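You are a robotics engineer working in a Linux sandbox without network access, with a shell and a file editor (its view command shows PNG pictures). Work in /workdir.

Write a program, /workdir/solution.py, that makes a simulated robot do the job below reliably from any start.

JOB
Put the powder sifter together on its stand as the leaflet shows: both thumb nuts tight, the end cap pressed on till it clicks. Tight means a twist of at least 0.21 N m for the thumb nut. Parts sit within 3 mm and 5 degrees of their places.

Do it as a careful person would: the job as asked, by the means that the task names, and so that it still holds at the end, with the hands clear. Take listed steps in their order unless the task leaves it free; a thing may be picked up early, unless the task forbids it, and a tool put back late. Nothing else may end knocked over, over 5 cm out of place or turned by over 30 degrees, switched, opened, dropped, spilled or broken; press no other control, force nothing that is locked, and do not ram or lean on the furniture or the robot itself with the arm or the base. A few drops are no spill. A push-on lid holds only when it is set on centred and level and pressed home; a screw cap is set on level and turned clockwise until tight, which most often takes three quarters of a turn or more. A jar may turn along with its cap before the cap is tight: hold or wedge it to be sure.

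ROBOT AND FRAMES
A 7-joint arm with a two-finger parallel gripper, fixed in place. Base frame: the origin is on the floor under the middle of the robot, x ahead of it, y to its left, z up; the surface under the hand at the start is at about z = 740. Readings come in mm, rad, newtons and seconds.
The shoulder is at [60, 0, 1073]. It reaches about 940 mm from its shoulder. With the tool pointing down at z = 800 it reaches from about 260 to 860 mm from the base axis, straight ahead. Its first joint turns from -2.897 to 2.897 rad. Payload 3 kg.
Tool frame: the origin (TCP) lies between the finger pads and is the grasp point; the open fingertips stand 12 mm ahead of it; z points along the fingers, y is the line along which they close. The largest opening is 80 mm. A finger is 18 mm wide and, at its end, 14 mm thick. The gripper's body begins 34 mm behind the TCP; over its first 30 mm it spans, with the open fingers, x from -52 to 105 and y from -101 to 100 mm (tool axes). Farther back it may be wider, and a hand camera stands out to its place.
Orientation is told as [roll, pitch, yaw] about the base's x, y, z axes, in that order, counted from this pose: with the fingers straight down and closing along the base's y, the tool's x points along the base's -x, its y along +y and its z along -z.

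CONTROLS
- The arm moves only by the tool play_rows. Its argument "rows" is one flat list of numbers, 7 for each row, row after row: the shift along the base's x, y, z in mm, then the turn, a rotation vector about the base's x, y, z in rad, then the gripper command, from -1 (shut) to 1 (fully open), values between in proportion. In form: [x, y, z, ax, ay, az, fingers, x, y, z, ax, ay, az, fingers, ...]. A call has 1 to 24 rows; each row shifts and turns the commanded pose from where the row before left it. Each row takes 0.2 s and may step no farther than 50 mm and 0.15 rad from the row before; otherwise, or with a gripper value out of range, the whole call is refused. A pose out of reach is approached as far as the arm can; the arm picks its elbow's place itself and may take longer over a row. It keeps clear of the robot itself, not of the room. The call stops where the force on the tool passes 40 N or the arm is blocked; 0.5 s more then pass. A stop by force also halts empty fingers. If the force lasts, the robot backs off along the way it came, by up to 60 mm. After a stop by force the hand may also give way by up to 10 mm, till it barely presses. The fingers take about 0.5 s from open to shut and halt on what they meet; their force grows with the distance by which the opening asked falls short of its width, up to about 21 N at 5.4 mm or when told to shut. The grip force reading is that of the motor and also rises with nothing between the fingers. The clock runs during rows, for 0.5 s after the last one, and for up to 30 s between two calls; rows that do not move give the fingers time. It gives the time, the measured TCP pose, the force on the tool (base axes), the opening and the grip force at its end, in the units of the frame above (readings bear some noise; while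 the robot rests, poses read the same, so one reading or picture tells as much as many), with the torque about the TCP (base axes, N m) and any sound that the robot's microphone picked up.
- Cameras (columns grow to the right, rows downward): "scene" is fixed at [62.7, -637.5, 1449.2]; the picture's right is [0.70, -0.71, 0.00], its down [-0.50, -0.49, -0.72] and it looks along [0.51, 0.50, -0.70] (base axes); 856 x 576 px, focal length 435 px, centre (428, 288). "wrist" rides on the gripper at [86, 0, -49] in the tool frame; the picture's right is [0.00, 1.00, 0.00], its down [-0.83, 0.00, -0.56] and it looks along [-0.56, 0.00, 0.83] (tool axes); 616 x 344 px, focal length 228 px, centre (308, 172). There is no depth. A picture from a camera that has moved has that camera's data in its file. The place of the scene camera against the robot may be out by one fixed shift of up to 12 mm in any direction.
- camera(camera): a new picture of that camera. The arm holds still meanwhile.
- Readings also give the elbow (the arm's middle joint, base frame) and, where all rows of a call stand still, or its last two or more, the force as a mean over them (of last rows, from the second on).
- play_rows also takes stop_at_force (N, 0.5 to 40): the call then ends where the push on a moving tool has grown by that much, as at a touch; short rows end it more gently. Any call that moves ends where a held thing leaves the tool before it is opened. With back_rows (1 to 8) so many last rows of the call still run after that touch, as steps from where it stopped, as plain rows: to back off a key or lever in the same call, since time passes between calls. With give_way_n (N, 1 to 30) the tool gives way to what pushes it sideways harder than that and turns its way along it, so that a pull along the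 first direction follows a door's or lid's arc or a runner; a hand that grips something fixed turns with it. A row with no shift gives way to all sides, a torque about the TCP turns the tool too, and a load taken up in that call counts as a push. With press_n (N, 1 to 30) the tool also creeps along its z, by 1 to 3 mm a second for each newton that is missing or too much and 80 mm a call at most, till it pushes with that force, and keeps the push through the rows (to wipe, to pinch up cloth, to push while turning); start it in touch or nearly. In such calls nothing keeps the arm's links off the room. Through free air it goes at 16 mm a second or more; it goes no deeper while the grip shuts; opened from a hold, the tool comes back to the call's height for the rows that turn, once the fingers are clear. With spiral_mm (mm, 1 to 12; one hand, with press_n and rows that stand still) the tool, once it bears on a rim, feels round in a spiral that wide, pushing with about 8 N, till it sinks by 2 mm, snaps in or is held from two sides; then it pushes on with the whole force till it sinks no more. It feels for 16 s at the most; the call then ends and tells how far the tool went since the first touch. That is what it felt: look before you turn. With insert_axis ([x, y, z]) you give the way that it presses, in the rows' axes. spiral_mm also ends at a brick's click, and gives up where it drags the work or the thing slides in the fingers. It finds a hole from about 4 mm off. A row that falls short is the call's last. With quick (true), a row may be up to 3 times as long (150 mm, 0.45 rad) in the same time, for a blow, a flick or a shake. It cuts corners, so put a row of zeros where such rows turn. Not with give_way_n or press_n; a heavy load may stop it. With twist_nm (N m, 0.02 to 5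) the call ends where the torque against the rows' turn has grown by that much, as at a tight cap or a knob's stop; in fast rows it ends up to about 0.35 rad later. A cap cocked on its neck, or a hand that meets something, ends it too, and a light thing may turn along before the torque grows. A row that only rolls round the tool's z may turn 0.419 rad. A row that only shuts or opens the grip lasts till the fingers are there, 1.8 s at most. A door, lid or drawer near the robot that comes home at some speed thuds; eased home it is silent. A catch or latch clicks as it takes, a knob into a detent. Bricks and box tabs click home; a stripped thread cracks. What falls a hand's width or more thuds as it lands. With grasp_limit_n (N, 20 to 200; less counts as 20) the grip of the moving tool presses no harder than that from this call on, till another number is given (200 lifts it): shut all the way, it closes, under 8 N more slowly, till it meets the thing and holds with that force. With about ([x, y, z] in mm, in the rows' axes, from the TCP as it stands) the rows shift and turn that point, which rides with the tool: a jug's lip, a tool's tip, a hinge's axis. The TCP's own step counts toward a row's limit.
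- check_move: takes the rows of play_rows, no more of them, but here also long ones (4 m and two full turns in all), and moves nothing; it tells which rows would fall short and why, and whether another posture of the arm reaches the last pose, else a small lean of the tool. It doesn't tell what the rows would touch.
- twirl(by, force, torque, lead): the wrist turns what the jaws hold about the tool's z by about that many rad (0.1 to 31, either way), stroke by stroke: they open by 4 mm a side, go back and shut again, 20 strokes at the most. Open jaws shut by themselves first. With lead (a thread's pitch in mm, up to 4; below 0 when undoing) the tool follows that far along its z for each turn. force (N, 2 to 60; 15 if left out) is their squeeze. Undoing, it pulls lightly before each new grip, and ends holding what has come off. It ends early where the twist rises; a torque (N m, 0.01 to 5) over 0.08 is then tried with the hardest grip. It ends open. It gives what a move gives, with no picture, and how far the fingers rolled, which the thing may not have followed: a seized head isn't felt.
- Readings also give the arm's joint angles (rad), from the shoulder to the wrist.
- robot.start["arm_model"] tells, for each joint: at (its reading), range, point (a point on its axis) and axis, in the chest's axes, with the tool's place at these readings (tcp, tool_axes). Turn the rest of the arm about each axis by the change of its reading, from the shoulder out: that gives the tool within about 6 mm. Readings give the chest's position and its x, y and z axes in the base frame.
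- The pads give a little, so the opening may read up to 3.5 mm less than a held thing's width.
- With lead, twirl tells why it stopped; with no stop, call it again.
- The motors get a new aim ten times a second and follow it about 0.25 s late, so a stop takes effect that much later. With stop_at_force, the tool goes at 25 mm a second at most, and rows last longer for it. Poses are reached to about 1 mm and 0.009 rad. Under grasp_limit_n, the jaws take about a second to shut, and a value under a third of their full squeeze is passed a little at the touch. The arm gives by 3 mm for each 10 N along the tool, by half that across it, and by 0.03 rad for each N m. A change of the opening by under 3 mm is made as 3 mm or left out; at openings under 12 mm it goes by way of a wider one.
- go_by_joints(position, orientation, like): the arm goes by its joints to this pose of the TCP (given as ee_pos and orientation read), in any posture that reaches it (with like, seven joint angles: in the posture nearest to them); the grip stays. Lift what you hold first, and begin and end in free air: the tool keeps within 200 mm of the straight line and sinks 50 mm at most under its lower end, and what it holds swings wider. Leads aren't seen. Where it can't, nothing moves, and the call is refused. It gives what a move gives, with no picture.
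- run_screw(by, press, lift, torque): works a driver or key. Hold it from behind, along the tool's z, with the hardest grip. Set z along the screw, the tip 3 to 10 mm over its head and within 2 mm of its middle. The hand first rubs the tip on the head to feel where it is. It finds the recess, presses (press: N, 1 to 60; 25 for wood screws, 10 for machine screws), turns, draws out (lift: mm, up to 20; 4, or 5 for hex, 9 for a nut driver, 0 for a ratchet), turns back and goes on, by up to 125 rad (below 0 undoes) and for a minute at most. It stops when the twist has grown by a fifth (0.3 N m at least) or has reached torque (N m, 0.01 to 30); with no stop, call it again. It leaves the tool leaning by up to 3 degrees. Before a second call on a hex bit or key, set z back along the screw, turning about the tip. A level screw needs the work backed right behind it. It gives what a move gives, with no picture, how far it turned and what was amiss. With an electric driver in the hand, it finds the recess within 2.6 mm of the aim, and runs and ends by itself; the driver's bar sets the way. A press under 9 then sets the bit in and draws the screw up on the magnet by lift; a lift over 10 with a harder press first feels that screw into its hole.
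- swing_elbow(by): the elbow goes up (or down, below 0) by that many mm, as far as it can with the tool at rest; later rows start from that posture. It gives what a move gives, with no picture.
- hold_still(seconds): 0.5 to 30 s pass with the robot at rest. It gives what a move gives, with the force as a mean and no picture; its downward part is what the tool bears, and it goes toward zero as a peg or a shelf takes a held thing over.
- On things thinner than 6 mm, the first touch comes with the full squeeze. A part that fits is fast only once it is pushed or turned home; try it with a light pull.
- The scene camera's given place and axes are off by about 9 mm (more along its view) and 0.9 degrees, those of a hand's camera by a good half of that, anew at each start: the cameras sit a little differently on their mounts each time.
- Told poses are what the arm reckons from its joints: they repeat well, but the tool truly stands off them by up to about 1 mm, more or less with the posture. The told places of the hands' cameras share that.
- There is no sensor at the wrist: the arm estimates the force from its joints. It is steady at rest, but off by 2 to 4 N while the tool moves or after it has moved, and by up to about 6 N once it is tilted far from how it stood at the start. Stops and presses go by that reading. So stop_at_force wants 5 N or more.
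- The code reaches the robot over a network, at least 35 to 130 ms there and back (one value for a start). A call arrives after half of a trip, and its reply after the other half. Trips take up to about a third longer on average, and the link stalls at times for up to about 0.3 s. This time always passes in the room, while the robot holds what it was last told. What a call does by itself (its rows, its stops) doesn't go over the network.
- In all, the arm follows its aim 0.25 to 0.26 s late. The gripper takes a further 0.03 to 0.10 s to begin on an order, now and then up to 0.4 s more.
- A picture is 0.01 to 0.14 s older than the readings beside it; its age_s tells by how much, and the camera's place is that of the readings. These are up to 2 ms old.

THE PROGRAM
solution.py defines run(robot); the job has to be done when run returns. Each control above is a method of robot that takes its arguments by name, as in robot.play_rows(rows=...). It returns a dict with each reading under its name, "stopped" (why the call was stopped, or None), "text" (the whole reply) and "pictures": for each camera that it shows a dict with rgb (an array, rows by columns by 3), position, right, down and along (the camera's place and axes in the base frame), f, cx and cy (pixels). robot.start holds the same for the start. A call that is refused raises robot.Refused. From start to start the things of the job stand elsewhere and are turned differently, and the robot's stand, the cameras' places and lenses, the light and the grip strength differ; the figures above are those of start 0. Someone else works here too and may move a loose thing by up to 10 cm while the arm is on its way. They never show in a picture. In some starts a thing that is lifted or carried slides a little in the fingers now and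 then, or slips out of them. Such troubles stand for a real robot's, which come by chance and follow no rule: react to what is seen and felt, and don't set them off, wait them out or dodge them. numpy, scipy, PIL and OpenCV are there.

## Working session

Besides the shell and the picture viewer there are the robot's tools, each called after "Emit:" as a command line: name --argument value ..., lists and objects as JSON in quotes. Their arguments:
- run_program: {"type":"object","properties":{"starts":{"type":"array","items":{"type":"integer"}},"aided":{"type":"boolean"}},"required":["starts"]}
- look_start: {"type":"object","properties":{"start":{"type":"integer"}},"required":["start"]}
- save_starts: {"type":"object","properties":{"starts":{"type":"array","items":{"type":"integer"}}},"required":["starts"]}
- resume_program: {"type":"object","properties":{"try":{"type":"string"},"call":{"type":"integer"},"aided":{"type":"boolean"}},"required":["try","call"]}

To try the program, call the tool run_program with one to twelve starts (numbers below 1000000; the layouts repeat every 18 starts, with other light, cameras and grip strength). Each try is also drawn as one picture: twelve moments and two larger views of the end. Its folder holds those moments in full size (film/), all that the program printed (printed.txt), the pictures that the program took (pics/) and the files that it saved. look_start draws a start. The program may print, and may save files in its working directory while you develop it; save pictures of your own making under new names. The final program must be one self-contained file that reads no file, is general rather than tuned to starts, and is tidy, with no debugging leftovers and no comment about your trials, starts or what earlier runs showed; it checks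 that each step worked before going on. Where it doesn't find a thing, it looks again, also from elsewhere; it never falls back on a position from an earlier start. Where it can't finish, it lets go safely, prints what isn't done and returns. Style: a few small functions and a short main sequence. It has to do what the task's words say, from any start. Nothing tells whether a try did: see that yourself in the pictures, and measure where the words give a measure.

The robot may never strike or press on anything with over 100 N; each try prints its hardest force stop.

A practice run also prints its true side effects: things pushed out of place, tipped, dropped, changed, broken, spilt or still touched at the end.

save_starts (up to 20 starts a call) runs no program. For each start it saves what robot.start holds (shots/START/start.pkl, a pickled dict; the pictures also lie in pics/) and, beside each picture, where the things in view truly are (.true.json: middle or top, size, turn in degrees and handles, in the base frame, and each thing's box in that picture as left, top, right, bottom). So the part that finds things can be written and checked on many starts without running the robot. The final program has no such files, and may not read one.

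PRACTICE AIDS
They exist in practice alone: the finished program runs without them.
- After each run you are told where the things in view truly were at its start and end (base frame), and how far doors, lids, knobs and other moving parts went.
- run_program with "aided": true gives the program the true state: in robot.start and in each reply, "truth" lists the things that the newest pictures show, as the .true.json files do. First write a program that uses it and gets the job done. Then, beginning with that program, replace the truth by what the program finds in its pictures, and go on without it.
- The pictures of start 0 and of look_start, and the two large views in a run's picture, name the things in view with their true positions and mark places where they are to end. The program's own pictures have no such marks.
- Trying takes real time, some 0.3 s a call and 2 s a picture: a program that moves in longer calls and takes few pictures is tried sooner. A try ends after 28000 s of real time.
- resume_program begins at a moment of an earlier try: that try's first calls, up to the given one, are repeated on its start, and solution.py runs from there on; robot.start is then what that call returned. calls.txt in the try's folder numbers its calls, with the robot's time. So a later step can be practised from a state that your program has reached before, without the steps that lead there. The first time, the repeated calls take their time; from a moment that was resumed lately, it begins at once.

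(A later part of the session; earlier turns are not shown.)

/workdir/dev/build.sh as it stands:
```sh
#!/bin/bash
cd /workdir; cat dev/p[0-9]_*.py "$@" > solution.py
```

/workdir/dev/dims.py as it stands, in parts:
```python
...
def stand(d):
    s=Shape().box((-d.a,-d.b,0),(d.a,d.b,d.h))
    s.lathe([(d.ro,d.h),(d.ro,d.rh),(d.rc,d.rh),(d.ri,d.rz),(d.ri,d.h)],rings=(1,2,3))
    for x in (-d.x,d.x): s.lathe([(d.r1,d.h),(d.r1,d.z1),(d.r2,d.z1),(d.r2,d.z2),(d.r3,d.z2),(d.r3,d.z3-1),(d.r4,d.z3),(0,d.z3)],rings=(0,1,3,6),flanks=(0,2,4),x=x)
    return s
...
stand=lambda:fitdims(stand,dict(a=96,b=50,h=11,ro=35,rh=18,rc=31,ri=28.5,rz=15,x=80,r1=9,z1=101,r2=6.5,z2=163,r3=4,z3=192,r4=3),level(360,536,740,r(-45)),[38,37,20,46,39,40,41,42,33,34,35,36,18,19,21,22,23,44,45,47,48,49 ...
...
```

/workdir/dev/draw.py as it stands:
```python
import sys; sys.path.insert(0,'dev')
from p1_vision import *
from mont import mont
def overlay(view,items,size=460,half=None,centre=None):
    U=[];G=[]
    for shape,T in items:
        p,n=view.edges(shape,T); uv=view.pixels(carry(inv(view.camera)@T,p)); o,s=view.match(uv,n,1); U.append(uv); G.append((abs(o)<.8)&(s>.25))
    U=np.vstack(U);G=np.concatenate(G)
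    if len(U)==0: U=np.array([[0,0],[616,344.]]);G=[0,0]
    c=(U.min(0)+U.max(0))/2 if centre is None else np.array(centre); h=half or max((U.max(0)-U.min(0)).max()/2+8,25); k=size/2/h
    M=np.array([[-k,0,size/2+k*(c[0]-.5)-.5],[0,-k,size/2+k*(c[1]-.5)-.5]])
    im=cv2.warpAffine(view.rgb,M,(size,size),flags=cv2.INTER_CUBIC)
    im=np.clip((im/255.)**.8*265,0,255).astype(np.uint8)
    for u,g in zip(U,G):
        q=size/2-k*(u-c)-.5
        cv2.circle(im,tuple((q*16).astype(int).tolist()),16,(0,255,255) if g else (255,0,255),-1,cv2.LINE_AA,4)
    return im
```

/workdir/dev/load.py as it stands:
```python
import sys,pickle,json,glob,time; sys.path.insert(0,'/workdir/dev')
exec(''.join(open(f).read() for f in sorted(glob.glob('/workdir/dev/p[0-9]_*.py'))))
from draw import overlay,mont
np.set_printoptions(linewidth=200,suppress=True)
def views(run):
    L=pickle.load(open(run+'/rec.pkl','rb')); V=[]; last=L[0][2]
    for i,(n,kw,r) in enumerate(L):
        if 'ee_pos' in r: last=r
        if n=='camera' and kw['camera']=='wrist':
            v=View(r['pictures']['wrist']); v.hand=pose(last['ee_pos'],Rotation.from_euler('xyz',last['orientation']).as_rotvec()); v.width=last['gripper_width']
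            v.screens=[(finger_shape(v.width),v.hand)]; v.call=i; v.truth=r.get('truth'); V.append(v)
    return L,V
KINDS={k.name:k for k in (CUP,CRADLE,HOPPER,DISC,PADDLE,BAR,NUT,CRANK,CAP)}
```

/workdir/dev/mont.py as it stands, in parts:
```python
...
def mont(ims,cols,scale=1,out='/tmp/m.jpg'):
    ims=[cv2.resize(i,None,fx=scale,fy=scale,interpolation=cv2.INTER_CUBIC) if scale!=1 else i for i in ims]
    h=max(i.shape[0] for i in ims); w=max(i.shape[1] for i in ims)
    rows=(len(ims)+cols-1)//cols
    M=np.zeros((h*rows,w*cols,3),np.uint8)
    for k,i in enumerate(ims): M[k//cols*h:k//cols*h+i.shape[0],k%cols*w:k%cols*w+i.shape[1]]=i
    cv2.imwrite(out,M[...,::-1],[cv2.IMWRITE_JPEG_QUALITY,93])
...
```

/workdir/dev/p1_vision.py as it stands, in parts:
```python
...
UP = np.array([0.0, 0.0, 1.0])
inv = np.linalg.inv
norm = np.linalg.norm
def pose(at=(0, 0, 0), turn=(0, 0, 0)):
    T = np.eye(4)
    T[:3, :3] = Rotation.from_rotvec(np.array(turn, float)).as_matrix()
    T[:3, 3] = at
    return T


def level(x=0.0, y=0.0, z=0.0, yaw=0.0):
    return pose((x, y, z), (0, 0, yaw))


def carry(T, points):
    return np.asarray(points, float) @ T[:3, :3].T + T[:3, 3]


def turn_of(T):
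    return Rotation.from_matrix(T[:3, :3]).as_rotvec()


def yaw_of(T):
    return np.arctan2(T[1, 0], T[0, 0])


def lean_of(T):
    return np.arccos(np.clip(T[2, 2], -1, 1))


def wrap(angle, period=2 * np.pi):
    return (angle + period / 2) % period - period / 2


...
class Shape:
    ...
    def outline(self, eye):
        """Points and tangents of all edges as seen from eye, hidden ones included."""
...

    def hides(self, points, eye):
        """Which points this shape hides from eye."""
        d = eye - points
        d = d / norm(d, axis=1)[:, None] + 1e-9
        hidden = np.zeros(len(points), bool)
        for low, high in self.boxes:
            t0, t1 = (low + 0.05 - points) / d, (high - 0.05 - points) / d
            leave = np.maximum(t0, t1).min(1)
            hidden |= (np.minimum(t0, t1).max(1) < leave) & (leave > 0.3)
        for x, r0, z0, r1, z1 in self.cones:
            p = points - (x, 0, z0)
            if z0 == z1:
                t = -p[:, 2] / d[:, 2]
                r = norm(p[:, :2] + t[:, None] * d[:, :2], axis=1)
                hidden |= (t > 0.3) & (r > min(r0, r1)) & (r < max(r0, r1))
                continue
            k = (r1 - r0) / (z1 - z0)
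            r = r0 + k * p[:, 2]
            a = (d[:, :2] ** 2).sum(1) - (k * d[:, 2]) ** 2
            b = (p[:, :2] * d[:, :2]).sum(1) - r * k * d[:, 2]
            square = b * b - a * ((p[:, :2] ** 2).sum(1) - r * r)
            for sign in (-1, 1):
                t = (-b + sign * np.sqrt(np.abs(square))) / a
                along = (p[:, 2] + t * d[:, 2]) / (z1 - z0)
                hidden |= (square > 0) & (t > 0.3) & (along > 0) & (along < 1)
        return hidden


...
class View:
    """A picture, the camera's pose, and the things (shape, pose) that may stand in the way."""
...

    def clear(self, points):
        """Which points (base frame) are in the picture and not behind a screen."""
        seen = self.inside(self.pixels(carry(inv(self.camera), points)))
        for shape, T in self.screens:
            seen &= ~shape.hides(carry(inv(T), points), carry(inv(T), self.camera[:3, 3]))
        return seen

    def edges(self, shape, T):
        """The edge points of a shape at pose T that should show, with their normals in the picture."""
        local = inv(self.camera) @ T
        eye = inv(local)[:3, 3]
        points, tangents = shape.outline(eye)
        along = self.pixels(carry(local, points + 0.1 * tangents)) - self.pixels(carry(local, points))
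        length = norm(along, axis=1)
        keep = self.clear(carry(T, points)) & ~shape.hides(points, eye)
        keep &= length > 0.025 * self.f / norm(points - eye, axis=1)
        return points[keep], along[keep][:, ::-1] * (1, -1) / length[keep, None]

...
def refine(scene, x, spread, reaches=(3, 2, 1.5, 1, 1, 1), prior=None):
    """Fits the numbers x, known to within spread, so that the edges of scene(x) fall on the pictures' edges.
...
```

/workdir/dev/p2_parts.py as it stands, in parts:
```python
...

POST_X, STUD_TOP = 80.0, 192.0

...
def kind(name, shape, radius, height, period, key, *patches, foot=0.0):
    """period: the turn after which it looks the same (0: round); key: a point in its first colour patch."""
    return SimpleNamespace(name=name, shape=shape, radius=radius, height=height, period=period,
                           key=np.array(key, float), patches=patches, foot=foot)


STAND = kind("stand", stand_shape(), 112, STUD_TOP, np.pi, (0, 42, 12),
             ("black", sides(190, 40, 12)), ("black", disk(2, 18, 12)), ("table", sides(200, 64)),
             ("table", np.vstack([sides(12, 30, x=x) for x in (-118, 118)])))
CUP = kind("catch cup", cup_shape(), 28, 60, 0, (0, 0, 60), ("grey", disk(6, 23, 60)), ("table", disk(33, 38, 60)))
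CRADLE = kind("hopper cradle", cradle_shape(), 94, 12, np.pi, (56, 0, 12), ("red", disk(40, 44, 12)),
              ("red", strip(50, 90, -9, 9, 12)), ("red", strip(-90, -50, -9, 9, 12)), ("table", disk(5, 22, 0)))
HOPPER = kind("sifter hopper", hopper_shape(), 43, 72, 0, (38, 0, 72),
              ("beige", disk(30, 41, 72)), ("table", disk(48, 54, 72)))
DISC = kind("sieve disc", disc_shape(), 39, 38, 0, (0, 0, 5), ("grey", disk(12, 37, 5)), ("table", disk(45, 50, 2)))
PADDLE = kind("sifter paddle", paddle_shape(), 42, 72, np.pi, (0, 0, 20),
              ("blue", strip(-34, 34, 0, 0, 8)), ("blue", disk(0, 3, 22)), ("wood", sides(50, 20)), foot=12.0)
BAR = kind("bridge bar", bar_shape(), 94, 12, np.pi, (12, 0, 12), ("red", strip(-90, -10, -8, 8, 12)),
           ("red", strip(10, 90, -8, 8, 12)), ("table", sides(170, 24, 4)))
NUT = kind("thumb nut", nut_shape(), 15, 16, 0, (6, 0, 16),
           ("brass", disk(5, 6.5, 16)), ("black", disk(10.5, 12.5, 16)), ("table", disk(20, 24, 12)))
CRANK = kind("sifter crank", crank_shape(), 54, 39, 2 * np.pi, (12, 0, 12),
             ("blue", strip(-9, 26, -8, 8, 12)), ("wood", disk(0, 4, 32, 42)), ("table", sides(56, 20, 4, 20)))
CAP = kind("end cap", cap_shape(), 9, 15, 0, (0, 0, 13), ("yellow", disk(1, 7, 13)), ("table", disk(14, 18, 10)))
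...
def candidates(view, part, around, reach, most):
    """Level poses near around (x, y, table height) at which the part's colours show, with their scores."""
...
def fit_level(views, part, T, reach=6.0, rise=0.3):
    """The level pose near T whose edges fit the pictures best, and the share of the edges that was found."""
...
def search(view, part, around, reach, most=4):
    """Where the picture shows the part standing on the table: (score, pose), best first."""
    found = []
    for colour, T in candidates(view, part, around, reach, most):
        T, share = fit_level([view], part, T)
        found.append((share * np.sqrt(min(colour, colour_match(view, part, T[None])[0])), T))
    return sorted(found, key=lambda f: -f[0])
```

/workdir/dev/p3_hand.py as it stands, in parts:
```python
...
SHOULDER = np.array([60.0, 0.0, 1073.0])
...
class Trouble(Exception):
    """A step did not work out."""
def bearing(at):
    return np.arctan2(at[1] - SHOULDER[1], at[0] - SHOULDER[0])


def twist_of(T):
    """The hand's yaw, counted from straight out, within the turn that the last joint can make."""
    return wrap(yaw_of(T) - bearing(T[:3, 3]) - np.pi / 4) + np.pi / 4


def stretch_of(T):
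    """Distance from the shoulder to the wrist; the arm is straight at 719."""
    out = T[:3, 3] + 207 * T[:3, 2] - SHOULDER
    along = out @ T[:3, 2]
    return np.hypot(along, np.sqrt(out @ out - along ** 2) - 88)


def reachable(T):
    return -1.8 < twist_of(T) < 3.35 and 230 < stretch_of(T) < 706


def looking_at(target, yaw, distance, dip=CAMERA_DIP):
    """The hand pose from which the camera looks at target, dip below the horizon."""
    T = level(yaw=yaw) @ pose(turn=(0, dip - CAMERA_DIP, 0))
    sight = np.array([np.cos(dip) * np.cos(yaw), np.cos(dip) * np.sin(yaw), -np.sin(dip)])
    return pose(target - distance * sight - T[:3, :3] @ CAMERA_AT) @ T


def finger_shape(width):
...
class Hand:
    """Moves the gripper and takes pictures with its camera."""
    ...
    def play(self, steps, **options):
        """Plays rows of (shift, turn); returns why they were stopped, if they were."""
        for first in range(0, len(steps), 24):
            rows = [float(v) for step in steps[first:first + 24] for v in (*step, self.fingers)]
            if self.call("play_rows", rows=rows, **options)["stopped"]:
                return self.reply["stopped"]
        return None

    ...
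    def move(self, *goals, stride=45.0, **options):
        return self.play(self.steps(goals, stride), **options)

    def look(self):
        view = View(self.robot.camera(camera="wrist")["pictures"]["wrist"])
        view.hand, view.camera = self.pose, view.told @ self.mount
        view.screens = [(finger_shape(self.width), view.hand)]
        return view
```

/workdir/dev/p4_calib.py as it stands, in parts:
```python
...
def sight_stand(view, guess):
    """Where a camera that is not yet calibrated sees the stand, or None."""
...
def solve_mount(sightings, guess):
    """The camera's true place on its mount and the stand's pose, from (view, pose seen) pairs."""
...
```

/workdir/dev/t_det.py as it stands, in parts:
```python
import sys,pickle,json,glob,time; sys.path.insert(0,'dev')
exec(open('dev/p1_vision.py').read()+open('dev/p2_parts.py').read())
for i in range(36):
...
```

View /tmp/m.jpg

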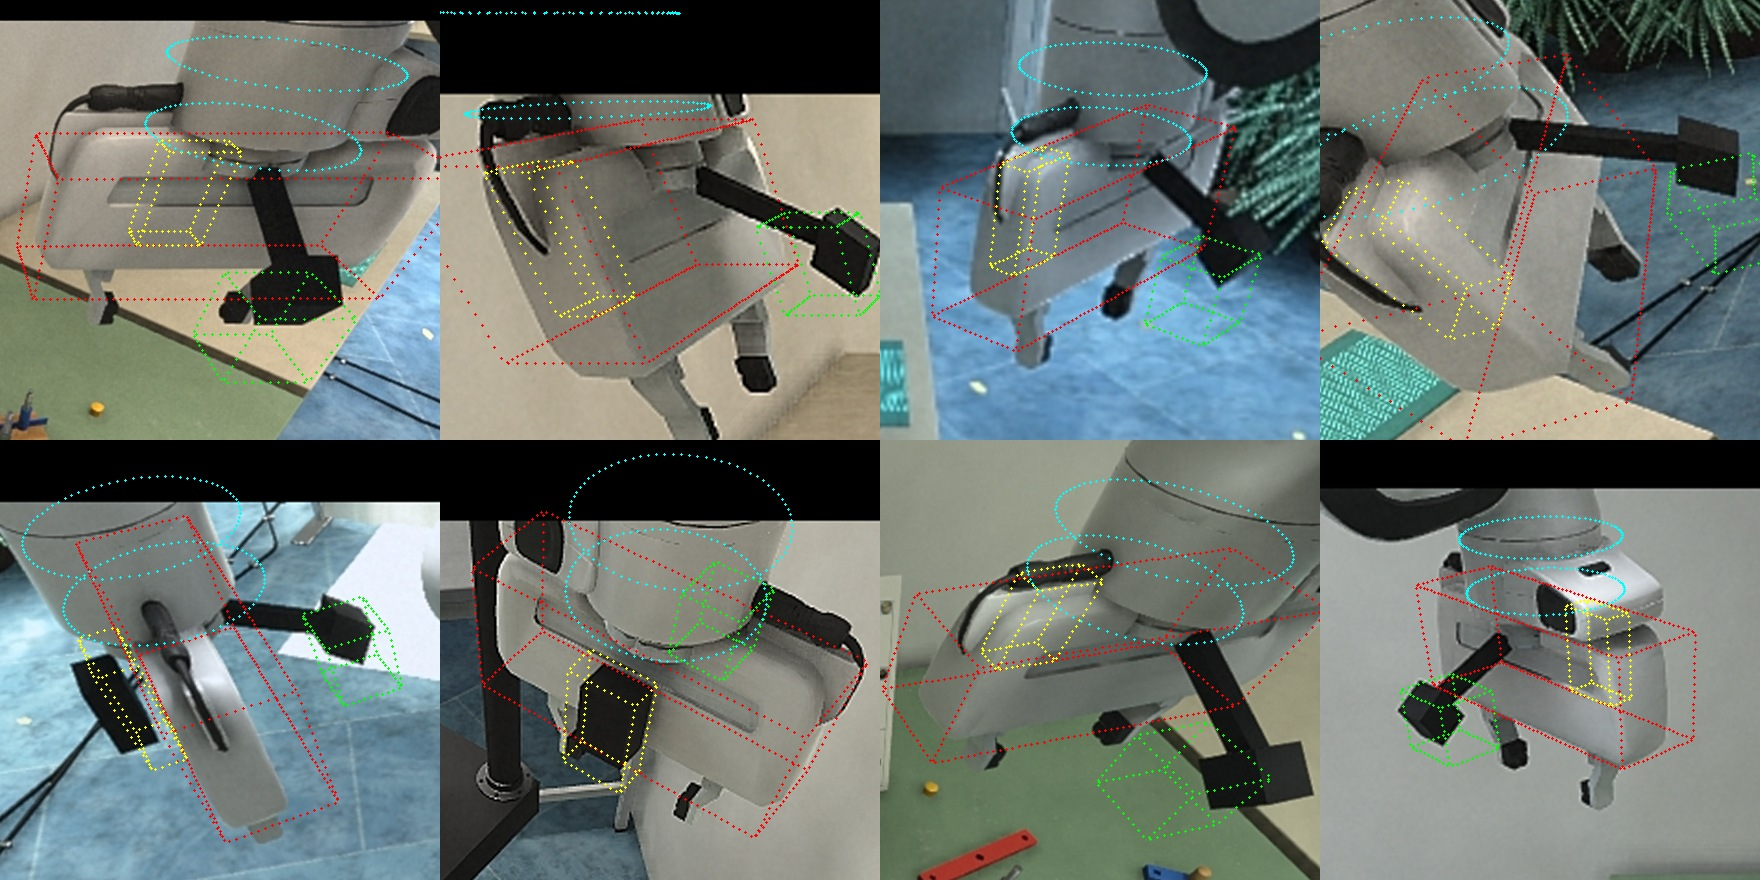

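```bash
cd /workdir; python3 - <<'E'
s=open('dev/p1_vision.py').read()
s=s.replace('''    def clear(self, points):
        """Which points (base frame) are in the picture and not behind a screen."""''','''    def clear(self, points, own=None):
        """Which points (base frame) are in the picture and not behind a screen other than their own shape."""''')
s=s.replace('''            seen &= ~shape.hides(carry(inv(T), points), carry(inv(T), self.camera[:3, 3]))''','''            if shape is not own:
                seen[seen] = ~shape.hides(carry(inv(T), points[seen]), carry(inv(T), self.camera[:3, 3]))''')
s=s.replace("self.clear(carry(T, points)) &","self.clear(carry(T, points), shape) &")
s=s.replace('''    def hides(self''','''    def cloud(self):
        """Points on the edges and all round the flanks."""
        eyes = [(500 * np.cos(a), 500 * np.sin(a), 0) for a in np.arange(6) * np.pi / 6]
        points = np.vstack([self.outline(eye)[0] for eye in eyes])
        return points[np.unique(np.round(points / 4), axis=0, return_index=True)[1]]

    def hides(self''')
open('dev/p1_vision.py','w').write(s)
s=open('dev/p2_parts.py').read()
s=s.replace("key=np.array(key, float), patches","cloud=shape.cloud(), key=np.array(key, float), patches")
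open('dev/p2_parts.py','w').write(s)
s=open('dev/p3_hand.py').read()
s=s.replace("-1.8 < twist_of(T) < 3.35 and 230 < stretch_of(T) < 706","-1.85 < twist_of(T) < 3.4 and 225 < stretch_of(T) < 708")
s=s.replace('''def looking_at(''','''def within_reach(T):
    """The pose, drawn towards or away from the robot if it is too far or too near."""
    out = np.r_[np.cos(bearing(T[:3, 3])), np.sin(bearing(T[:3, 3])), 0]
    for _ in range(100):
        if 230 < stretch_of(T) < 705:
            break
        T = pose(out * 3 * np.sign(500 - stretch_of(T))) @ T
    return T


def raised(T, by):
    return pose(by * UP) @ T


def clearance(T, width, points):
    """How far the hand at T, open to width, stays from the points."""
    local = carry(inv(T), points)
    local[:, 1] = np.abs(local[:, 1])
    boxes = [((-10, width / 2, -12), (10, width / 2 + 15, 8)), ((-11, width / 2, 8), (11, width / 2 + 27, 34)),
             ((-26, -1, 34), (26, 102, 100)), ((-108, -1, 34), (53, 21, 100)), ((-48, -1, 100), (48, 100, 300))]
    nearest = 99.0
    for low, high in boxes:
        out = np.maximum(low - local, local - high)
        nearest = min(nearest, (norm(np.maximum(out, 0), axis=1) + np.minimum(out.max(1), 0)).min())
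    return nearest


def looking_at(''')
s=s.replace('''    def look(self):
''','''    def settle(self, goal, tries=5):
        """Moves to goal, and again while that may bring the hand closer."""
        for attempt in range(tries):
            self.move(goal, stride=20)
            if (norm((self.pose - goal)[:2, 3]) < 0.42 + 0.08 * attempt
                    and norm(turn_of(inv(goal) @ self.pose)) < 0.007 + 0.001 * attempt):
                break

    def slide(self, distances, **options):
        """Straight up (or down, below 0) in steps of these lengths."""
        return self.play([np.r_[0, 0, distance, 0, 0, 0] for distance in distances], **options)

    def open(self, width):
        self.fingers = float(np.clip(width / 40 - 1, -1, 1))
        self.slide([0, 0, 0])

    def look(self, screens=()):
''').replace("view.screens = [(finger_shape(self.width), view.hand)]","view.screens = [(finger_shape(self.width), view.hand), *screens]")
open('dev/p3_hand.py','w').write(s)
E
cat >> dev/p4_calib.py <<'E'


def find_stand(hand):
    """A rough pose of the stand, its x axis to the robot's right."""
    views = [View(picture) for picture in hand.robot.start["pictures"].values()]
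    start = hand.pose[:3, 3]
    for swing in (0.0, -0.7, -1.4, 0.7, None):
        found = [f for view in views for f in candidates(view, STAND, (0, 0, TABLE_Z), 900, 1)]
        score, T = max(found, key=lambda f: f[0], default=(0, None))
        if score > 0.5:
            return T @ level(yaw=np.pi * (np.sin(yaw_of(T) - bearing(T[:3, 3])) > 0))
        if swing is not None:
            yaw = bearing(start) + swing
            hand.move(level(SHOULDER[0] + 430 * np.cos(yaw), 430 * np.sin(yaw), 1080, yaw))
            views = [hand.look()]
    raise Trouble("the stand is not to be seen")


def calibrate(hand, guess):
    """Looks at the stand from several sides, sets the camera's mount and returns the stand's pose and the views."""
    out, sightings = yaw_of(guess) + np.pi / 2, []
    sides_seen = [(0, 290, 38), (-1.1, 300, 56), (0.5, 290, 85), (1.3, 300, 56), (2.8, 300, 56),
                  (2.0, 330, 56), (0.7, 330, 45), (-0.5, 330, 70)]
    for swing, distance, dip in sides_seen:
        hand.move(within_reach(looking_at(guess[:3, 3] + 70 * UP, out + swing, distance, np.radians(dip))))
        view = hand.look()
        seen = sight_stand(view, guess)
        if seen is not None:
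            sightings.append((view, seen))
        if len(sightings) >= 5:
            hand.mount, stand, share = solve_mount(sightings, guess)
            print("mount", hand.mount[:3, 3].round(1), (1e3 * turn_of(hand.mount)).round(1), stand[:3, 3].round(1), round(share, 2))
            if share > 0.6:
                return stand
            hand.mount = np.eye(4)
    raise Trouble("the hand camera could not be calibrated on the stand")
E
sed -i 's/^POST_X, STUD_TOP = 80.0, 192.0/TABLE_Z, POST_X, STUD_TOP = 740.0, 80.0, 192.0/' dev/p2_parts.py
cat > dev/p5_job.py <<'E'


# ---------------------------------------------------------------- the leaflet's steps

def step(part, seat, entries, grip, width, opening, on=None, x=0.0):
    """One part's way from the table to its seat.

    seat, x: its place on the stand; entries: the heights above the seat at which it has to enter something;
    grip: where the TCP holds it; width: how thick it is there; opening: the fingers' opening before the grip;
    on: the part that it is centred on.
    """
    return SimpleNamespace(part=part, seat=level(x, 0, seat), entries=entries, grip=level(*grip),
                           width=width, opening=opening, on=on)


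STEPS = [
    step(CUP, 12, (6,), (0, 0, 50), 55, 76),
    step(CRADLE, 105, (87, 59.5), (0, 41.8, 14), 10.4, 30),
    step(HOPPER, 88, (13.5,), (0, 42, 64), 2, 24, on=CRADLE),
    step(DISC, 120, (40,), (0, 0, 30), 8, 26, on=HOPPER),
    step(PADDLE, 125, (33,), (0, 0, 51.5), 10, 28, on=DISC),
    step(BAR, 164.5, (32.5, 27.5, 24, 12), (0, 0, 14), 24, 44),
    step(NUT, 176.5, (15.5,), (0, 0, 16), 29, 48, x=-POST_X),
    step(NUT, 176.5, (15.5,), (0, 0, 16), 29, 48, x=POST_X),
    step(CRANK, 177, (20, 11.5), (12, 0, 14), 22, 42, on=PADDLE),
    step(CAP, 189, (8,), (0, 0, 14), 18, 38, on=PADDLE),
]


def symmetries(part):
    """The turns about z that leave the part as it was."""
    return [level(yaw=yaw) for yaw in np.arange(0, 2 * np.pi - 0.01, part.period or np.pi / 18)]


def grips(job):
    """The hand's poses, in the part's frame, in which it can hold the part."""
    turns = np.arange(36) * np.pi / 18 if job.part is PADDLE else (0, np.pi)
    return [turn @ job.grip @ level(yaw=yaw) for turn in symmetries(job.part) for yaw in turns]


# ---------------------------------------------------------------- what lies where

def thing(part, T):
    return SimpleNamespace(part=part, pose=T)


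class Bench:
    """What is known of the stand, the parts on it and the things around it."""

    def __init__(self, hand):
        self.hand, self.stand = hand, calibrate(hand, find_stand(hand))
        self.loose, self.built, self.clutter = [], [], np.zeros((0, 3))

    def things(self):
        return [thing(STAND, self.stand), *self.built, *self.loose]

    def obstacles(self, but=None):
        return np.vstack([self.clutter] + [carry(t.pose, t.part.cloud) for t in self.things() if t is not but])

    def look(self, *held):
        return self.hand.look([(t.part.shape, t.pose) for t in [thing(STAND, self.stand), *self.built, *held]])

    def travel(self, goal, below=12.0):
        """To goal, over the top of everything; below: how far the fingers or the load reach under the TCP."""
        start, points = self.hand.pose, self.obstacles()
        a, b = start[:2, 3], goal[:2, 3]
        share = np.clip((points[:, :2] - a) @ (b - a) / max(norm(b - a) ** 2, 1), 0, 1)
        near = norm(points[:, :2] - a - np.outer(share, b - a), axis=1) < 160
        height = max(points[near, 2].max(initial=TABLE_Z + 90) + 25 + below, goal[2, 3])
        way = [within_reach(raised(T, max(height - T[2, 3], 0))) for T in (start, goal)]
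        if self.hand.move(*way, goal, stride=40):
            raise Trouble("the arm was stopped on its way")

    def survey(self, wanted):
        """Looks over the table for the wanted parts."""
        views, out = [], yaw_of(self.stand) + np.pi / 2
        for x in (-290, 0, 290):
            self.travel(within_reach(looking_at(carry(self.stand, (x, 20, 0)), out, 400, np.radians(72))))
            views.append(self.look())
        found = [(score, thing(part, T)) for part in {p.name: p for p in wanted}.values() for view in views
                 for score, T in search(view, part, self.stand[:3, 3], 620)]
        self.loose = []
        for score, new in sorted(found, key=lambda f: -f[0]):
            missing = sum(part is new.part for part in wanted) - sum(t.part is new.part for t in self.loose)
            if score > 0.25 and missing and self.vacant(new):
                self.loose.append(new)
                print("  found", new.part.name, new.pose[:2, 3].round(), round(score, 2))

    def vacant(self, new, but=None):
        """Whether no other known thing lies in that place."""
        points = carry(new.pose, np.vstack([p for colour, p in new.part.patches if colour != "table"]))[:, :2]
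        for other in self.things():
            if other is not but:
                theirs = carry(other.pose, np.vstack([p for colour, p in other.part.patches if colour != "table"]))
                if np.mean(norm(points[:, None] - theirs[:, :2], axis=2).min(1) < 12) > 0.25:
                    return False
        return True


# ---------------------------------------------------------------- picking up

def seating(bench, job, held, seat):
    """The best hand pose to seat a part that lies at held in the hand, with a mark for it."""
    points = bench.obstacles()
    points = points[(norm(points[:, :2] - seat[:2, 3], axis=1) < 200) & (points[:, 2] > bench.stand[2, 3] + 20)]
    options = [seat @ turn @ inv(held) for turn in symmetries(job.part)]
    posts = points[norm(points[:, :2] - seat[:2, 3], axis=1) > 60]
    marks = [min(clearance(T, job.width + 8, posts), 18) - 2 * abs(twist_of(T) - 0.5) - 99 * (not reachable(T))
             for T in options]
    return options[np.argmax(marks)], max(marks)


def choose_grip(bench, job, item):
    """The hand's pose for gripping the item: upright if that is in reach, and well clear of its neighbours."""
    points = bench.obstacles(but=item)
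    points = points[norm(points[:, :2] - item.pose[:2, 3], axis=1) < 260]
    points = np.vstack([points, [[0, 0, 0]]])
    out = bearing(item.pose[:3, 3])
    best = (-np.inf, None)
    for grip in grips(job):
        T = item.pose @ grip
        for lean in np.radians([0, 4, 8, 12, 16, 20, 25, 30]):
            leant = pose(T[:3, 3] + 9 * lean * UP, lean * np.array([np.sin(out), -np.cos(out), 0])) @ pose(-T[:3, 3]) @ T
            if reachable(leant):
                mark = min(clearance(leant, job.opening, points), 20) - 1.5 * abs(twist_of(leant) - 0.5)
                mark -= 30 * lean + 200 * abs(leant[2, 1])
                if job.part.period == 2 * np.pi:
                    mark -= 8 * (seating(bench, job, inv(grip), bench.stand @ job.seat)[1] < -50)
                best = max(best, (mark, leant), key=lambda b: b[0])
                break
    if best[1] is None:
        raise Trouble(f"the {job.part.name} is out of reach")
    return best[1]


def approach(bench, job, item):
    """Brings the open fingers just over the item; returns the gripping pose, or None if the item is not there."""
    hand, part = bench.hand, job.part
    hand.fingers = job.opening / 40 - 1
    over = part.height - job.grip[2, 3] + 12
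    for _ in range(4):
        grip = choose_grip(bench, job, item)
        bench.travel(within_reach(raised(grip, over + 75)))
        far = bench.look()
        found = [T for score, T in search(far, part, np.r_[item.pose[:2, 3], bench.stand[2, 3]], 130)
                 if score > 0.4 and bench.vacant(thing(part, T), but=item)]
        if not found:
            return None
        T = min(found, key=lambda T: norm(T[:2, 3] - item.pose[:2, 3]))
        T = T @ level(yaw=-wrap(yaw_of(T) - yaw_of(item.pose), 2 * np.pi) + wrap(yaw_of(T) - yaw_of(item.pose), part.period or 1e-9))
        grip, shift, item.pose = T @ inv(item.pose) @ grip, norm(T[:2, 3] - item.pose[:2, 3]), T
        if shift > 12:
            continue
        hand.move(within_reach(raised(grip, over + 10)), stride=25)
        near = bench.look()
        T, share = fit_level([far, near], part, T, reach=3, rise=0.7)
        alone = fit_level([near], part, T, reach=2)[1]
        print("  approach", (T[:3, 3] - item.pose[:3, 3]).round(1), T[:3, 3].round(1), round(share, 2), round(alone, 2), "twist", round(twist_of(grip), 2), "lean", round(lean_of(grip), 2))
        if alone > 0.45:
            grip, item.pose = T @ inv(item.pose) @ grip, T
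            return grip
    return None


def fit_held(view, part, held, spread):
    """How the part lies in the hand, from a picture and a guess; also the share of its edges that was found."""
    def placed(x):
        return view.hand @ pose(x[:3], x[3:]) @ held

    x, share, scatter = refine(lambda x: [(view, part.shape, placed(x))], np.zeros(6), spread)
    print("  held", x[:3].round(1), np.degrees(x[3:]).round(1), round(share, 2), scatter[:3].round(2), np.degrees(scatter[3:]).round(2), "w", view.width if hasattr(view, "width") else "")
    return inv(view.hand) @ placed(x), share


def pick(bench, job):
    """Takes the part off the table and returns how it lies in the hand."""
    hand, part = bench.hand, job.part
    item = next(t for t in bench.loose if t.part is part)
    grip = approach(bench, job, item)
    if grip is None:
        raise Trouble("lost")
    hand.settle(raised(grip, hand.pose[2, 3] - grip[2, 3]), tries=3)
    drop = hand.pose[2, 3] - grip[2, 3]
    print("  down", hand.slide([-drop / 8] * 8, stop_at_force=10), (inv(grip) @ hand.pose)[:3, 3].round(1))
    hand.open(0)
    held = inv(hand.pose) @ item.pose
    held = pose((0, (inv(grip) @ hand.pose)[1, 3], 0)) @ held
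    print("  width", hand.width, hand.force)
    fit_held(bench.look(), part, held, (1.5, 1, 0.3, 0.02, 0.02, 0.03))
    hand.slide([5, 10, 10, 10])
    bench.loose.remove(item)
    print("  width", hand.width, hand.force)
    return fit_held(bench.look(), part, held, (1, 1, 0.5, 0.04, 0.04, 0.03))[0]


# ---------------------------------------------------------------- seating

def place(bench, job, held):
    hand, part = bench.hand, job.part
    base = next((t for t in bench.built if t.part is job.on), None)
    seat = bench.stand @ job.seat
    if base:
        seat[:2, 3] = base.pose[:2, 3]
    goal, mark = seating(bench, job, held, seat)
    seat = goal @ held
    bench.travel(raised(goal, job.entries[0] + 12), below=-held[2, 3] + 5)
    view = bench.look(thing(part, hand.pose @ held))
    held, share = fit_held(view, part, held, (1, 1, 0.5, 0.04, 0.04, 0.03))
    x, share, sc = refine(lambda x: [(view, t.part.shape, pose(x) @ t.pose) for t in [thing(STAND, bench.stand), *bench.built]], np.zeros(3), (1, 1, 1))
    print("  drift", x.round(1), round(share, 2), sc.round(2), "mark", round(mark, 1), "twist", round(twist_of(goal), 2))
    seat = pose(x) @ seat
    if base:
        T, share = fit_level([view], base.part, pose(x) @ base.pose, reach=2, rise=0.2)
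        print("  base", (T[:3, 3] - base.pose[:3, 3] - x).round(1), round(share, 2), np.degrees(wrap(yaw_of(T) - yaw_of(base.pose))).round(1))
        seat[:2, 3] = T[:2, 3]
    goal = seat @ inv(held)
    hand.settle(raised(goal, job.entries[0] + 4))
    print("  off", (hand.pose @ held - seat)[:3, 3].round(1))
    height, steps = (hand.pose @ held - seat)[2, 3], []
    while height > -3:
        steps.append(-1.0 if any(-2.5 < height - e < 3 for e in (*job.entries, 0)) else -2.5)
        height += steps[-1]
    why = hand.slide(steps, stop_at_force=6)
    left = (hand.pose @ held - seat)[:3, 3]
    print("  seated", why, left.round(1), hand.force, hand.reply["text"].split("\n")[0][:80])
    view = bench.look()
    fit_held(view, part, held, (1, 1, 1, 0.04, 0.04, 0.03))
    if left[2] > 2.5 or part is NUT:
        raise Trouble("stuck")
    hand.open(job.width + 10)
    hand.slide([5, 10, 15])
    T, share = fit_level([bench.look()], part, seat, reach=3, rise=0.7)
    print("  rests", (inv(bench.stand) @ T)[:3, 3].round(1), round(share, 2))
    bench.built.append(thing(part, pose(-x) @ T))


def run(robot):
    bench = Bench(Hand(robot))
    bench.survey([job.part for job in STEPS])
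    for job in STEPS:
        print(job.part.name, len(robot.log))
        place(bench, job, pick(bench, job))
E
cat > dev/rec.py <<'E'


# ---- dev recorder
import pickle as _pk, traceback as _tb, builtins as _b
REPLAY = None
_out = open('log.txt', 'w')
def print(*a): _b.print(*a, file=_out, flush=True)
class _Rec:
    def __init__(s, robot):
        s._r = robot; s.Refused = robot.Refused
        s.old = _pk.load(open('/workdir/runs/' + REPLAY[0] + '/rec.pkl', 'rb'))[:REPLAY[1] + 1] if REPLAY else []
        s.start = s.old[0][2] if REPLAY else robot.start; s.log = [('start', {}, s.start)]
    def __getattr__(s, name):
        def f(**kw):
            if len(s.log) < len(s.old):
                assert s.old[len(s.log)][0] == name, (len(s.log), name)
                r = s.old[len(s.log)][2]
            else: r = getattr(s._r, name)(**kw)
            s.log.append((name, kw, r)); return r
        return f
_run = run
def run(robot):
    rec = _Rec(robot)
    try: _run(rec)
    except Exception: print(_tb.format_exc())
    finally: _pk.dump(rec.log, open('rec.pkl', 'wb'))
E
dev/build.sh dev/rec.py
```

```text
(no output)
```

Emit:
run_program --starts '[17]'

```text
start 17: the program ran to its end; ended at 231 s after 166 calls; force stops 0; side effects: sf nut0 is still touched; picture: runs/008_start17/film.png
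truly, at the start (base frame, mm): catch cup middle [383.0, 299.0, 770.0], turned 8.0 degrees; hopper cradle middle [587.0, 322.0, 746.0], turned 138.0 degrees; sifter hopper middle [442.0, 537.0, 776.0], turned 62.0 degrees; sieve disc middle [374.0, -10.0, 759.0], turned -161.0 degrees; sifter paddle middle [378.0, -180.0, 788.0], turned -108.0 degrees; bridge bar middle [589.0, -13.0, 746.0], turned 100.0 degrees; sifter crank middle [500.0, -250.0, 759.0], turned -122.0 degrees; thumb nut middle [471.0, -5.0, 748.0], turned -163.0 degrees; thumb nut middle [408.0, 373.0, 748.0], turned -166.0 degrees; end cap middle [717.0, -10.0, 748.0], turned 141.0 degrees
truly, at the end (base frame, mm): catch cup middle [480.0, 170.0, 782.0], turned -43.0 degrees; hopper cradle middle [480.0, 169.0, 851.0], turned 90.0 degrees; sifter hopper middle [480.0, 169.0, 864.0], turned 71.0 degrees; sieve disc middle [480.0, 168.0, 880.0], turned -141.0 degrees; sifter paddle middle [480.0, 169.0, 902.0], turned -90.0 degrees; bridge bar middle [480.0, 169.0, 911.0], turned 90.0 degrees; thumb nut middle [480.0, 250.0, 932.0], turned -164.0 degrees; thumb nut middle [408.0, 373.0, 748.0], turned -166.0 degrees; leaflet middle [847.0, 253.0, 873.0], turned -95.0 degrees
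```

```bash
cd /workdir; cat $(ls -d runs/* | tail -1)/log.txt
```

```text
mount [1.4 2.9 0.2] [ -6.5 -12.2   8.9] [479.4 169.5 740.5] 0.89
  found bridge bar [588. -14.] 0.97
  found sieve disc [373. -11.] 0.95
  found sifter crank [ 510. -234.] 0.9
  found sifter hopper [443. 535.] 0.88
  found thumb nut [471.  -5.] 0.84
  found catch cup [383. 298.] 0.8
  found hopper cradle [587. 320.] 0.78
  found sifter paddle [ 378. -182.] 0.78
  found end cap [717. -11.] 0.76
  found thumb nut [408. 372.] 0.65
catch cup 18
  approach [-0.2 -0.1 -0.2] [382.7 298.7 740.5] 0.76 0.71 twist 1.17 lean 0.0
  down None [ 0.4 -0.4  0.1]
  width 53.5 [-0.8  1.   1.5]
  held [ 0.6  0.1 -0.3] [-0.1  0.  -0. ] 0.73 [0.1  0.05 0.07] [0.1  0.09 1.72] w 
  width 53.5 [ 0.1  0.2 -2.8]
  held [ 1.   0.3 -0.4] [-0.2 -0.2 -0. ] 0.69 [0.12 0.05 0.07] [0.1  0.1  1.72] w 
  held [-0.4  0.   0.4] [ 0.1 -0.1  0. ] 0.69 [0.11 0.05 0.07] [0.09 0.09 1.72] w 
  drift [-0.3  0.5 -0. ] 0.87 [0.04 0.03 0.08] mark 8.4 twist 0.67
  off [0.5 0.5 9.5]
  seated stopped in row 10: the force on the tool changed by as much as was asked; the commanded pose now lies on the row's line, as far along as the tool got [0.5 0.5 0.1] [ 1.1  0.7 -0.6] clock: 68.4
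  held [-0.  -0.2 -0.1] [-0.   0.1 -0. ] 0.8 [0.08 0.04 0.05] [0.09 0.08 1.72] w 
  rests [-0.8 -0.2 11.9] 0.83
hopper cradle 42
  approach [-0.1  0.1 -0.2] [586.2 321.1 739.6] 0.61 0.52 twist 1.83 lean 0.0
  down None [-0.5  0.3  0.4]
  width 10.5 [-0.7 -0.1 -0.1]
  held [-0.2 -0.1  0.2] [-0.1 -0.8 -0.5] 0.48 [0.09 0.07 0.13] [0.09 0.09 0.08] w 
  width 10.5 [-1.1 -1.1 -0.8]
  held [-0.3 -0.1  0.3] [-0.2 -1.  -0.8] 0.4 [0.09 0.09 0.13] [0.1  0.1  0.07] w 
  held [ 0.2  0.  -0.6] [ 0.6 -0.1 -0.2] 0.55 [0.08 0.06 0.12] [0.09 0.08 0.07] w 
  drift [-0.5  0.3 -0.3] 0.82 [0.06 0.04 0.18] mark 13.7 twist 1.23
  off [-0.4 -0.1 90.4]
  seated stopped in row 22: the force on the tool changed by as much as was asked; the commanded pose now lies on the row's line, as far along as the tool got [ 0.4 -0.5 -1.2] [0.7 0.3 0.8] clock: 99.3
  held [-0.3  0.1  0.2] [ 0.2 -1.2 -0.5] 0.57 [0.08 0.06 0.12] [0.11 0.09 0.08] w 
  rests [  0.    0.2 104.4] 0.57
sifter hopper 62
  approach [-0.   0.4 -0.5] [442.5 536.8 739.3] 0.94 0.94 twist 0.5 lean 0.0
  down None [ 0.4 -0.6  0.1]
  width 3.5 [1.2 0.6 0.4]
  held [ 0.4 -0.7  0.6] [-0.3 -0.1 -0.4] 0.68 [0.97 0.05 0.1 ] [0.08 0.09 1.32] w 
  width 3.5 [-0.4  0.6 -2.4]
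  held [ 0.2 -0.2  0.4] [-0.6 -0.9 -0.5] 0.46 [0.78 0.07 0.15] [0.11 0.09 1.07] w 
  held [-0.  -0.4  0.5] [-0.1 -0.3 -0. ] 0.55 [0.78 0.06 0.13] [0.11 0.08 1.07] w 
  drift [-0.8  0.5 -0.9] 0.67 [0.06 0.04 0.12] mark 16.5 twist 1.23
  base [-0.3 -0.2  0. ] 0.72 -0.1
  off [ 0.4 -0.1 17.1]
  seated stopped in row 12: the force on the tool changed by as much as was asked; the commanded pose now lies on the row's line, as far along as the tool got [ 0.6 -0.1  1.2] [0.1 0.2 1.9] clock: 124.5
  held [ 0.1 -0.2 -0.2] [ 0.4  1.2 -0.2] 0.95 [0.78 0.05 0.08] [0.06 0.06 1.08] w 
  rests [ 0.5  0.2 87.3] 0.95
sieve disc 83
  approach [-0.1  0.3  0.2] [373.2 -10.  740.3] 0.9 0.92 twist 0.56 lean 0.0
  down None [0.1 0.3 0.2]
  width 7.8 [ 0.7 -0.9  1.6]
  held [0.2 0.3 0.1] [-0.1 -0.1 -0. ] 0.89 [0.06 0.07 0.07] [0.11 0.17 1.72] w 
  width 7.8 [ 0.1 -0.4 -2.8]
  held [0.4 0.7 0.1] [-0.2 -0.  -0. ] 0.85 [0.07 0.06 0.07] [0.1  0.17 1.72] w 
  held [-0.1 -0.2 -0.3] [-0.   0.1  0. ] 0.88 [0.07 0.07 0.08] [0.11 0.18 1.72] w 
  drift [-0.6  0.1 -0.8] 0.78 [0.04 0.03 0.11] mark 18.0 twist 0.49
  base [-0.  0. -0.] 0.96 0.0
  off [-0.3 -0.2 44. ]
  seated stopped in row 24: the force on the tool changed by as much as was asked; the commanded pose now lies on the row's line, as far along as the tool got [ 0.1 -0.1  0.7] [ 1.3  0.2 -0.3] clock: 151.5
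  held [ 0.1 -0.2  0.5] [ 0.1  0.2 -0. ] 0.81 [0.6  0.13 0.29] [0.15 0.24 1.72] w 
  rests [  1.    0.7 120.2] 0.9
sifter paddle 104
  approach [ 0.1 -0.1 -0.3] [ 378.2 -179.3  752.1] 0.94 0.94 twist 0.55 lean 0.0
  down None [ 0.1 -0.   0.2]
  width 8.9 [ 1.2 -0.4  0.6]
  held [0.4 0.7 0.2] [-0.3 -0.2  0.1] 0.91 [0.25 0.04 0.14] [0.08 0.2  0.12] w 
  width 8.9 [ 1.  -0.4 -2.2]
  held [0.5 0.5 0.3] [-0.3 -0.3  0.1] 0.89 [0.27 0.04 0.15] [0.08 0.21 0.12] w 
  held [ 0.  -0.  -0.3] [0.2 0.2 0.1] 0.9 [0.28 0.04 0.17] [0.09 0.22 0.12] w 
  drift [ 0.   0.1 -1.2] 0.81 [0.04 0.03 0.08] mark 16.9 twist -0.03
  base [-0.5 -0.3  0. ] 0.85 0.0
  off [ 0.3  0.3 36.9]
  seated stopped in row 21: the force on the tool changed by as much as was asked; the commanded pose now lies on the row's line, as far along as the tool got [0.1 0.4 1.4] [ 1.4  0.1 -0.4] clock: 179.8
  held [ 0.4  0.1 -0.1] [ 0.1 -0.3  0.1] 0.81 [0.36 0.05 0.2 ] [0.12 0.28 0.19] w 
  rests [  0.6   1.8 124.4] 0.84
bridge bar 127
  approach [ 0.4  0.1 -0.2] [587.8 -13.  739.9] 0.91 0.94 twist 1.77 lean 0.0
  down None [ 0.7 -0.   0.2]
  width 23.8 [-0.2 -0.1  0.5]
  held [ 0.  -0.2 -0.2] [-0. -0. -0.] 0.94 [0.06 0.09 0.1 ] [1.01 0.12 0.03] w 
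  width 23.8 [ 0.2  1.4 -2.3]
  held [ 0.4  0.2 -0.1] [ 0.8 -0.   0. ] 0.94 [0.08 0.13 0.1 ] [1.51 0.12 0.03] w 
  held [ 0.2  0.  -0.3] [-1.8  0.1 -0. ] 0.9 [0.07 0.12 0.1 ] [1.4  0.12 0.03] w 
  drift [-0.4  0.1 -1.1] 0.89 [0.04 0.08 0.11] mark 16.6 twist 1.19
  off [-0.  -0.6 36.2]
  seated stopped in row 5: the force on the tool changed by as much as was asked; the commanded pose now lies on the row's line, as far along as the tool got [0.5 0.1 0.7] [-0.6 -0.6  0.6] clock: 208.0
  held [-0.1 -0.   0.2] [-0.6 -0.1  0. ] 0.99 [0.11 0.16 0.12] [1.79 0.12 0.03] w 
  rests [ -0.4   0.4 164.7] 0.96
thumb nut 149
  approach [ 0.1  0.4 -0.9] [470.4  -4.6 739.6] 0.77 0.68 twist 1.06 lean 0.0
  down None [-0.6  0.4  0.5]
  width 27.5 [ 2.1 -1.3  0.9]
  held [0.7 0.2 0.1] [-0.1 -0.4  0. ] 0.54 [0.31 0.08 0.2 ] [0.5  0.4  1.72] w 
  width 27.5 [ 1.4  1.5 -2.9]
  held [0.7 0.7 0.1] [ 0.9 -1.3  0. ] 0.56 [0.3  0.07 0.21] [0.67 0.49 1.72] w 
  held [ 0.  -0.6  0. ] [-0.5  2.2 -0. ] 0.67 [0.28 0.08 0.19] [0.47 0.33 1.72] w 
  drift [-0.7 -0.4 -0.7] 0.69 [0.04 0.04 0.08] mark 18.0 twist 0.5
  off [ 0.4 -0.2 19.9]
  seated stopped in row 9: the force on the tool changed by as much as was asked; the commanded pose now lies on the row's line, as far along as the tool got [1.1 0.6 8.1] [ 1.8  1.3 -0.7] clock: 230.7
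  held [0.5 0.  0. ] [-0.3  1.6  0. ] 0.71 [0.32 0.08 0.22] [0.47 0.35 1.72] w 
Traceback (most recent call last):
  File "solution.py", line 942, in run
    try: _run(rec)
         ~~~~^^^^^
  File "solution.py", line 918, in run
    place(bench, job, pick(bench, job))
    ~~~~~^^^^^^^^^^^^^^^^^^^^^^^^^^^^^^
  File "solution.py", line 905, in place
    raise Trouble("stuck")
<run_path>.Trouble: stuck
```

```bash
cd /workdir; wc -l dev/p*.py; cat > /tmp/a.py <<'E'
exec(open('dev/load.py').read())
L,V=views('runs/008_start17')
print([(i,v.call) for i,v in enumerate(V)])
mont([np.ascontiguousarray(V[i].rgb[::-1,::-1]) for i in (12,19,20,26,33,40,47,48,54)],3)
E
python3 /tmp/a.py; tail -3 runs/008_start17/calls.txt
```

```text
  275 dev/p1_vision.py
  174 dev/p2_parts.py
  148 dev/p3_hand.py
   79 dev/p4_calib.py
  242 dev/p5_job.py
  918 total
[(0, 2), (1, 4), (2, 6), (3, 8), (4, 10), (5, 13), (6, 15), (7, 17), (8, 19), (9, 21), (10, 27), (11, 29), (12, 31), (13, 38), (14, 41), (15, 43), (16, 45), (17, 49), (18, 51), (19, 53), (20, 58), (21, 61), (22, 63), (23, 65), (24, 70), (25, 72), (26, 74), (27, 79), (28, 82), (29, 84), (30, 86), (31, 90), (32, 92), (33, 94), (34, 100), (35, 103), (36, 105), (37, 107), (38, 112), (39, 114), (40, 116), (41, 123), (42, 126), (43, 128), (44, 130), (45, 136), (46, 138), (47, 140), (48, 145), (49, 148), (50, 150), (51, 152), (52, 158), (53, 160), (54, 162), (55, 166)]
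164 228.2 s play_rows
165 230.7 s play_rows
166 230.8 s camera
```

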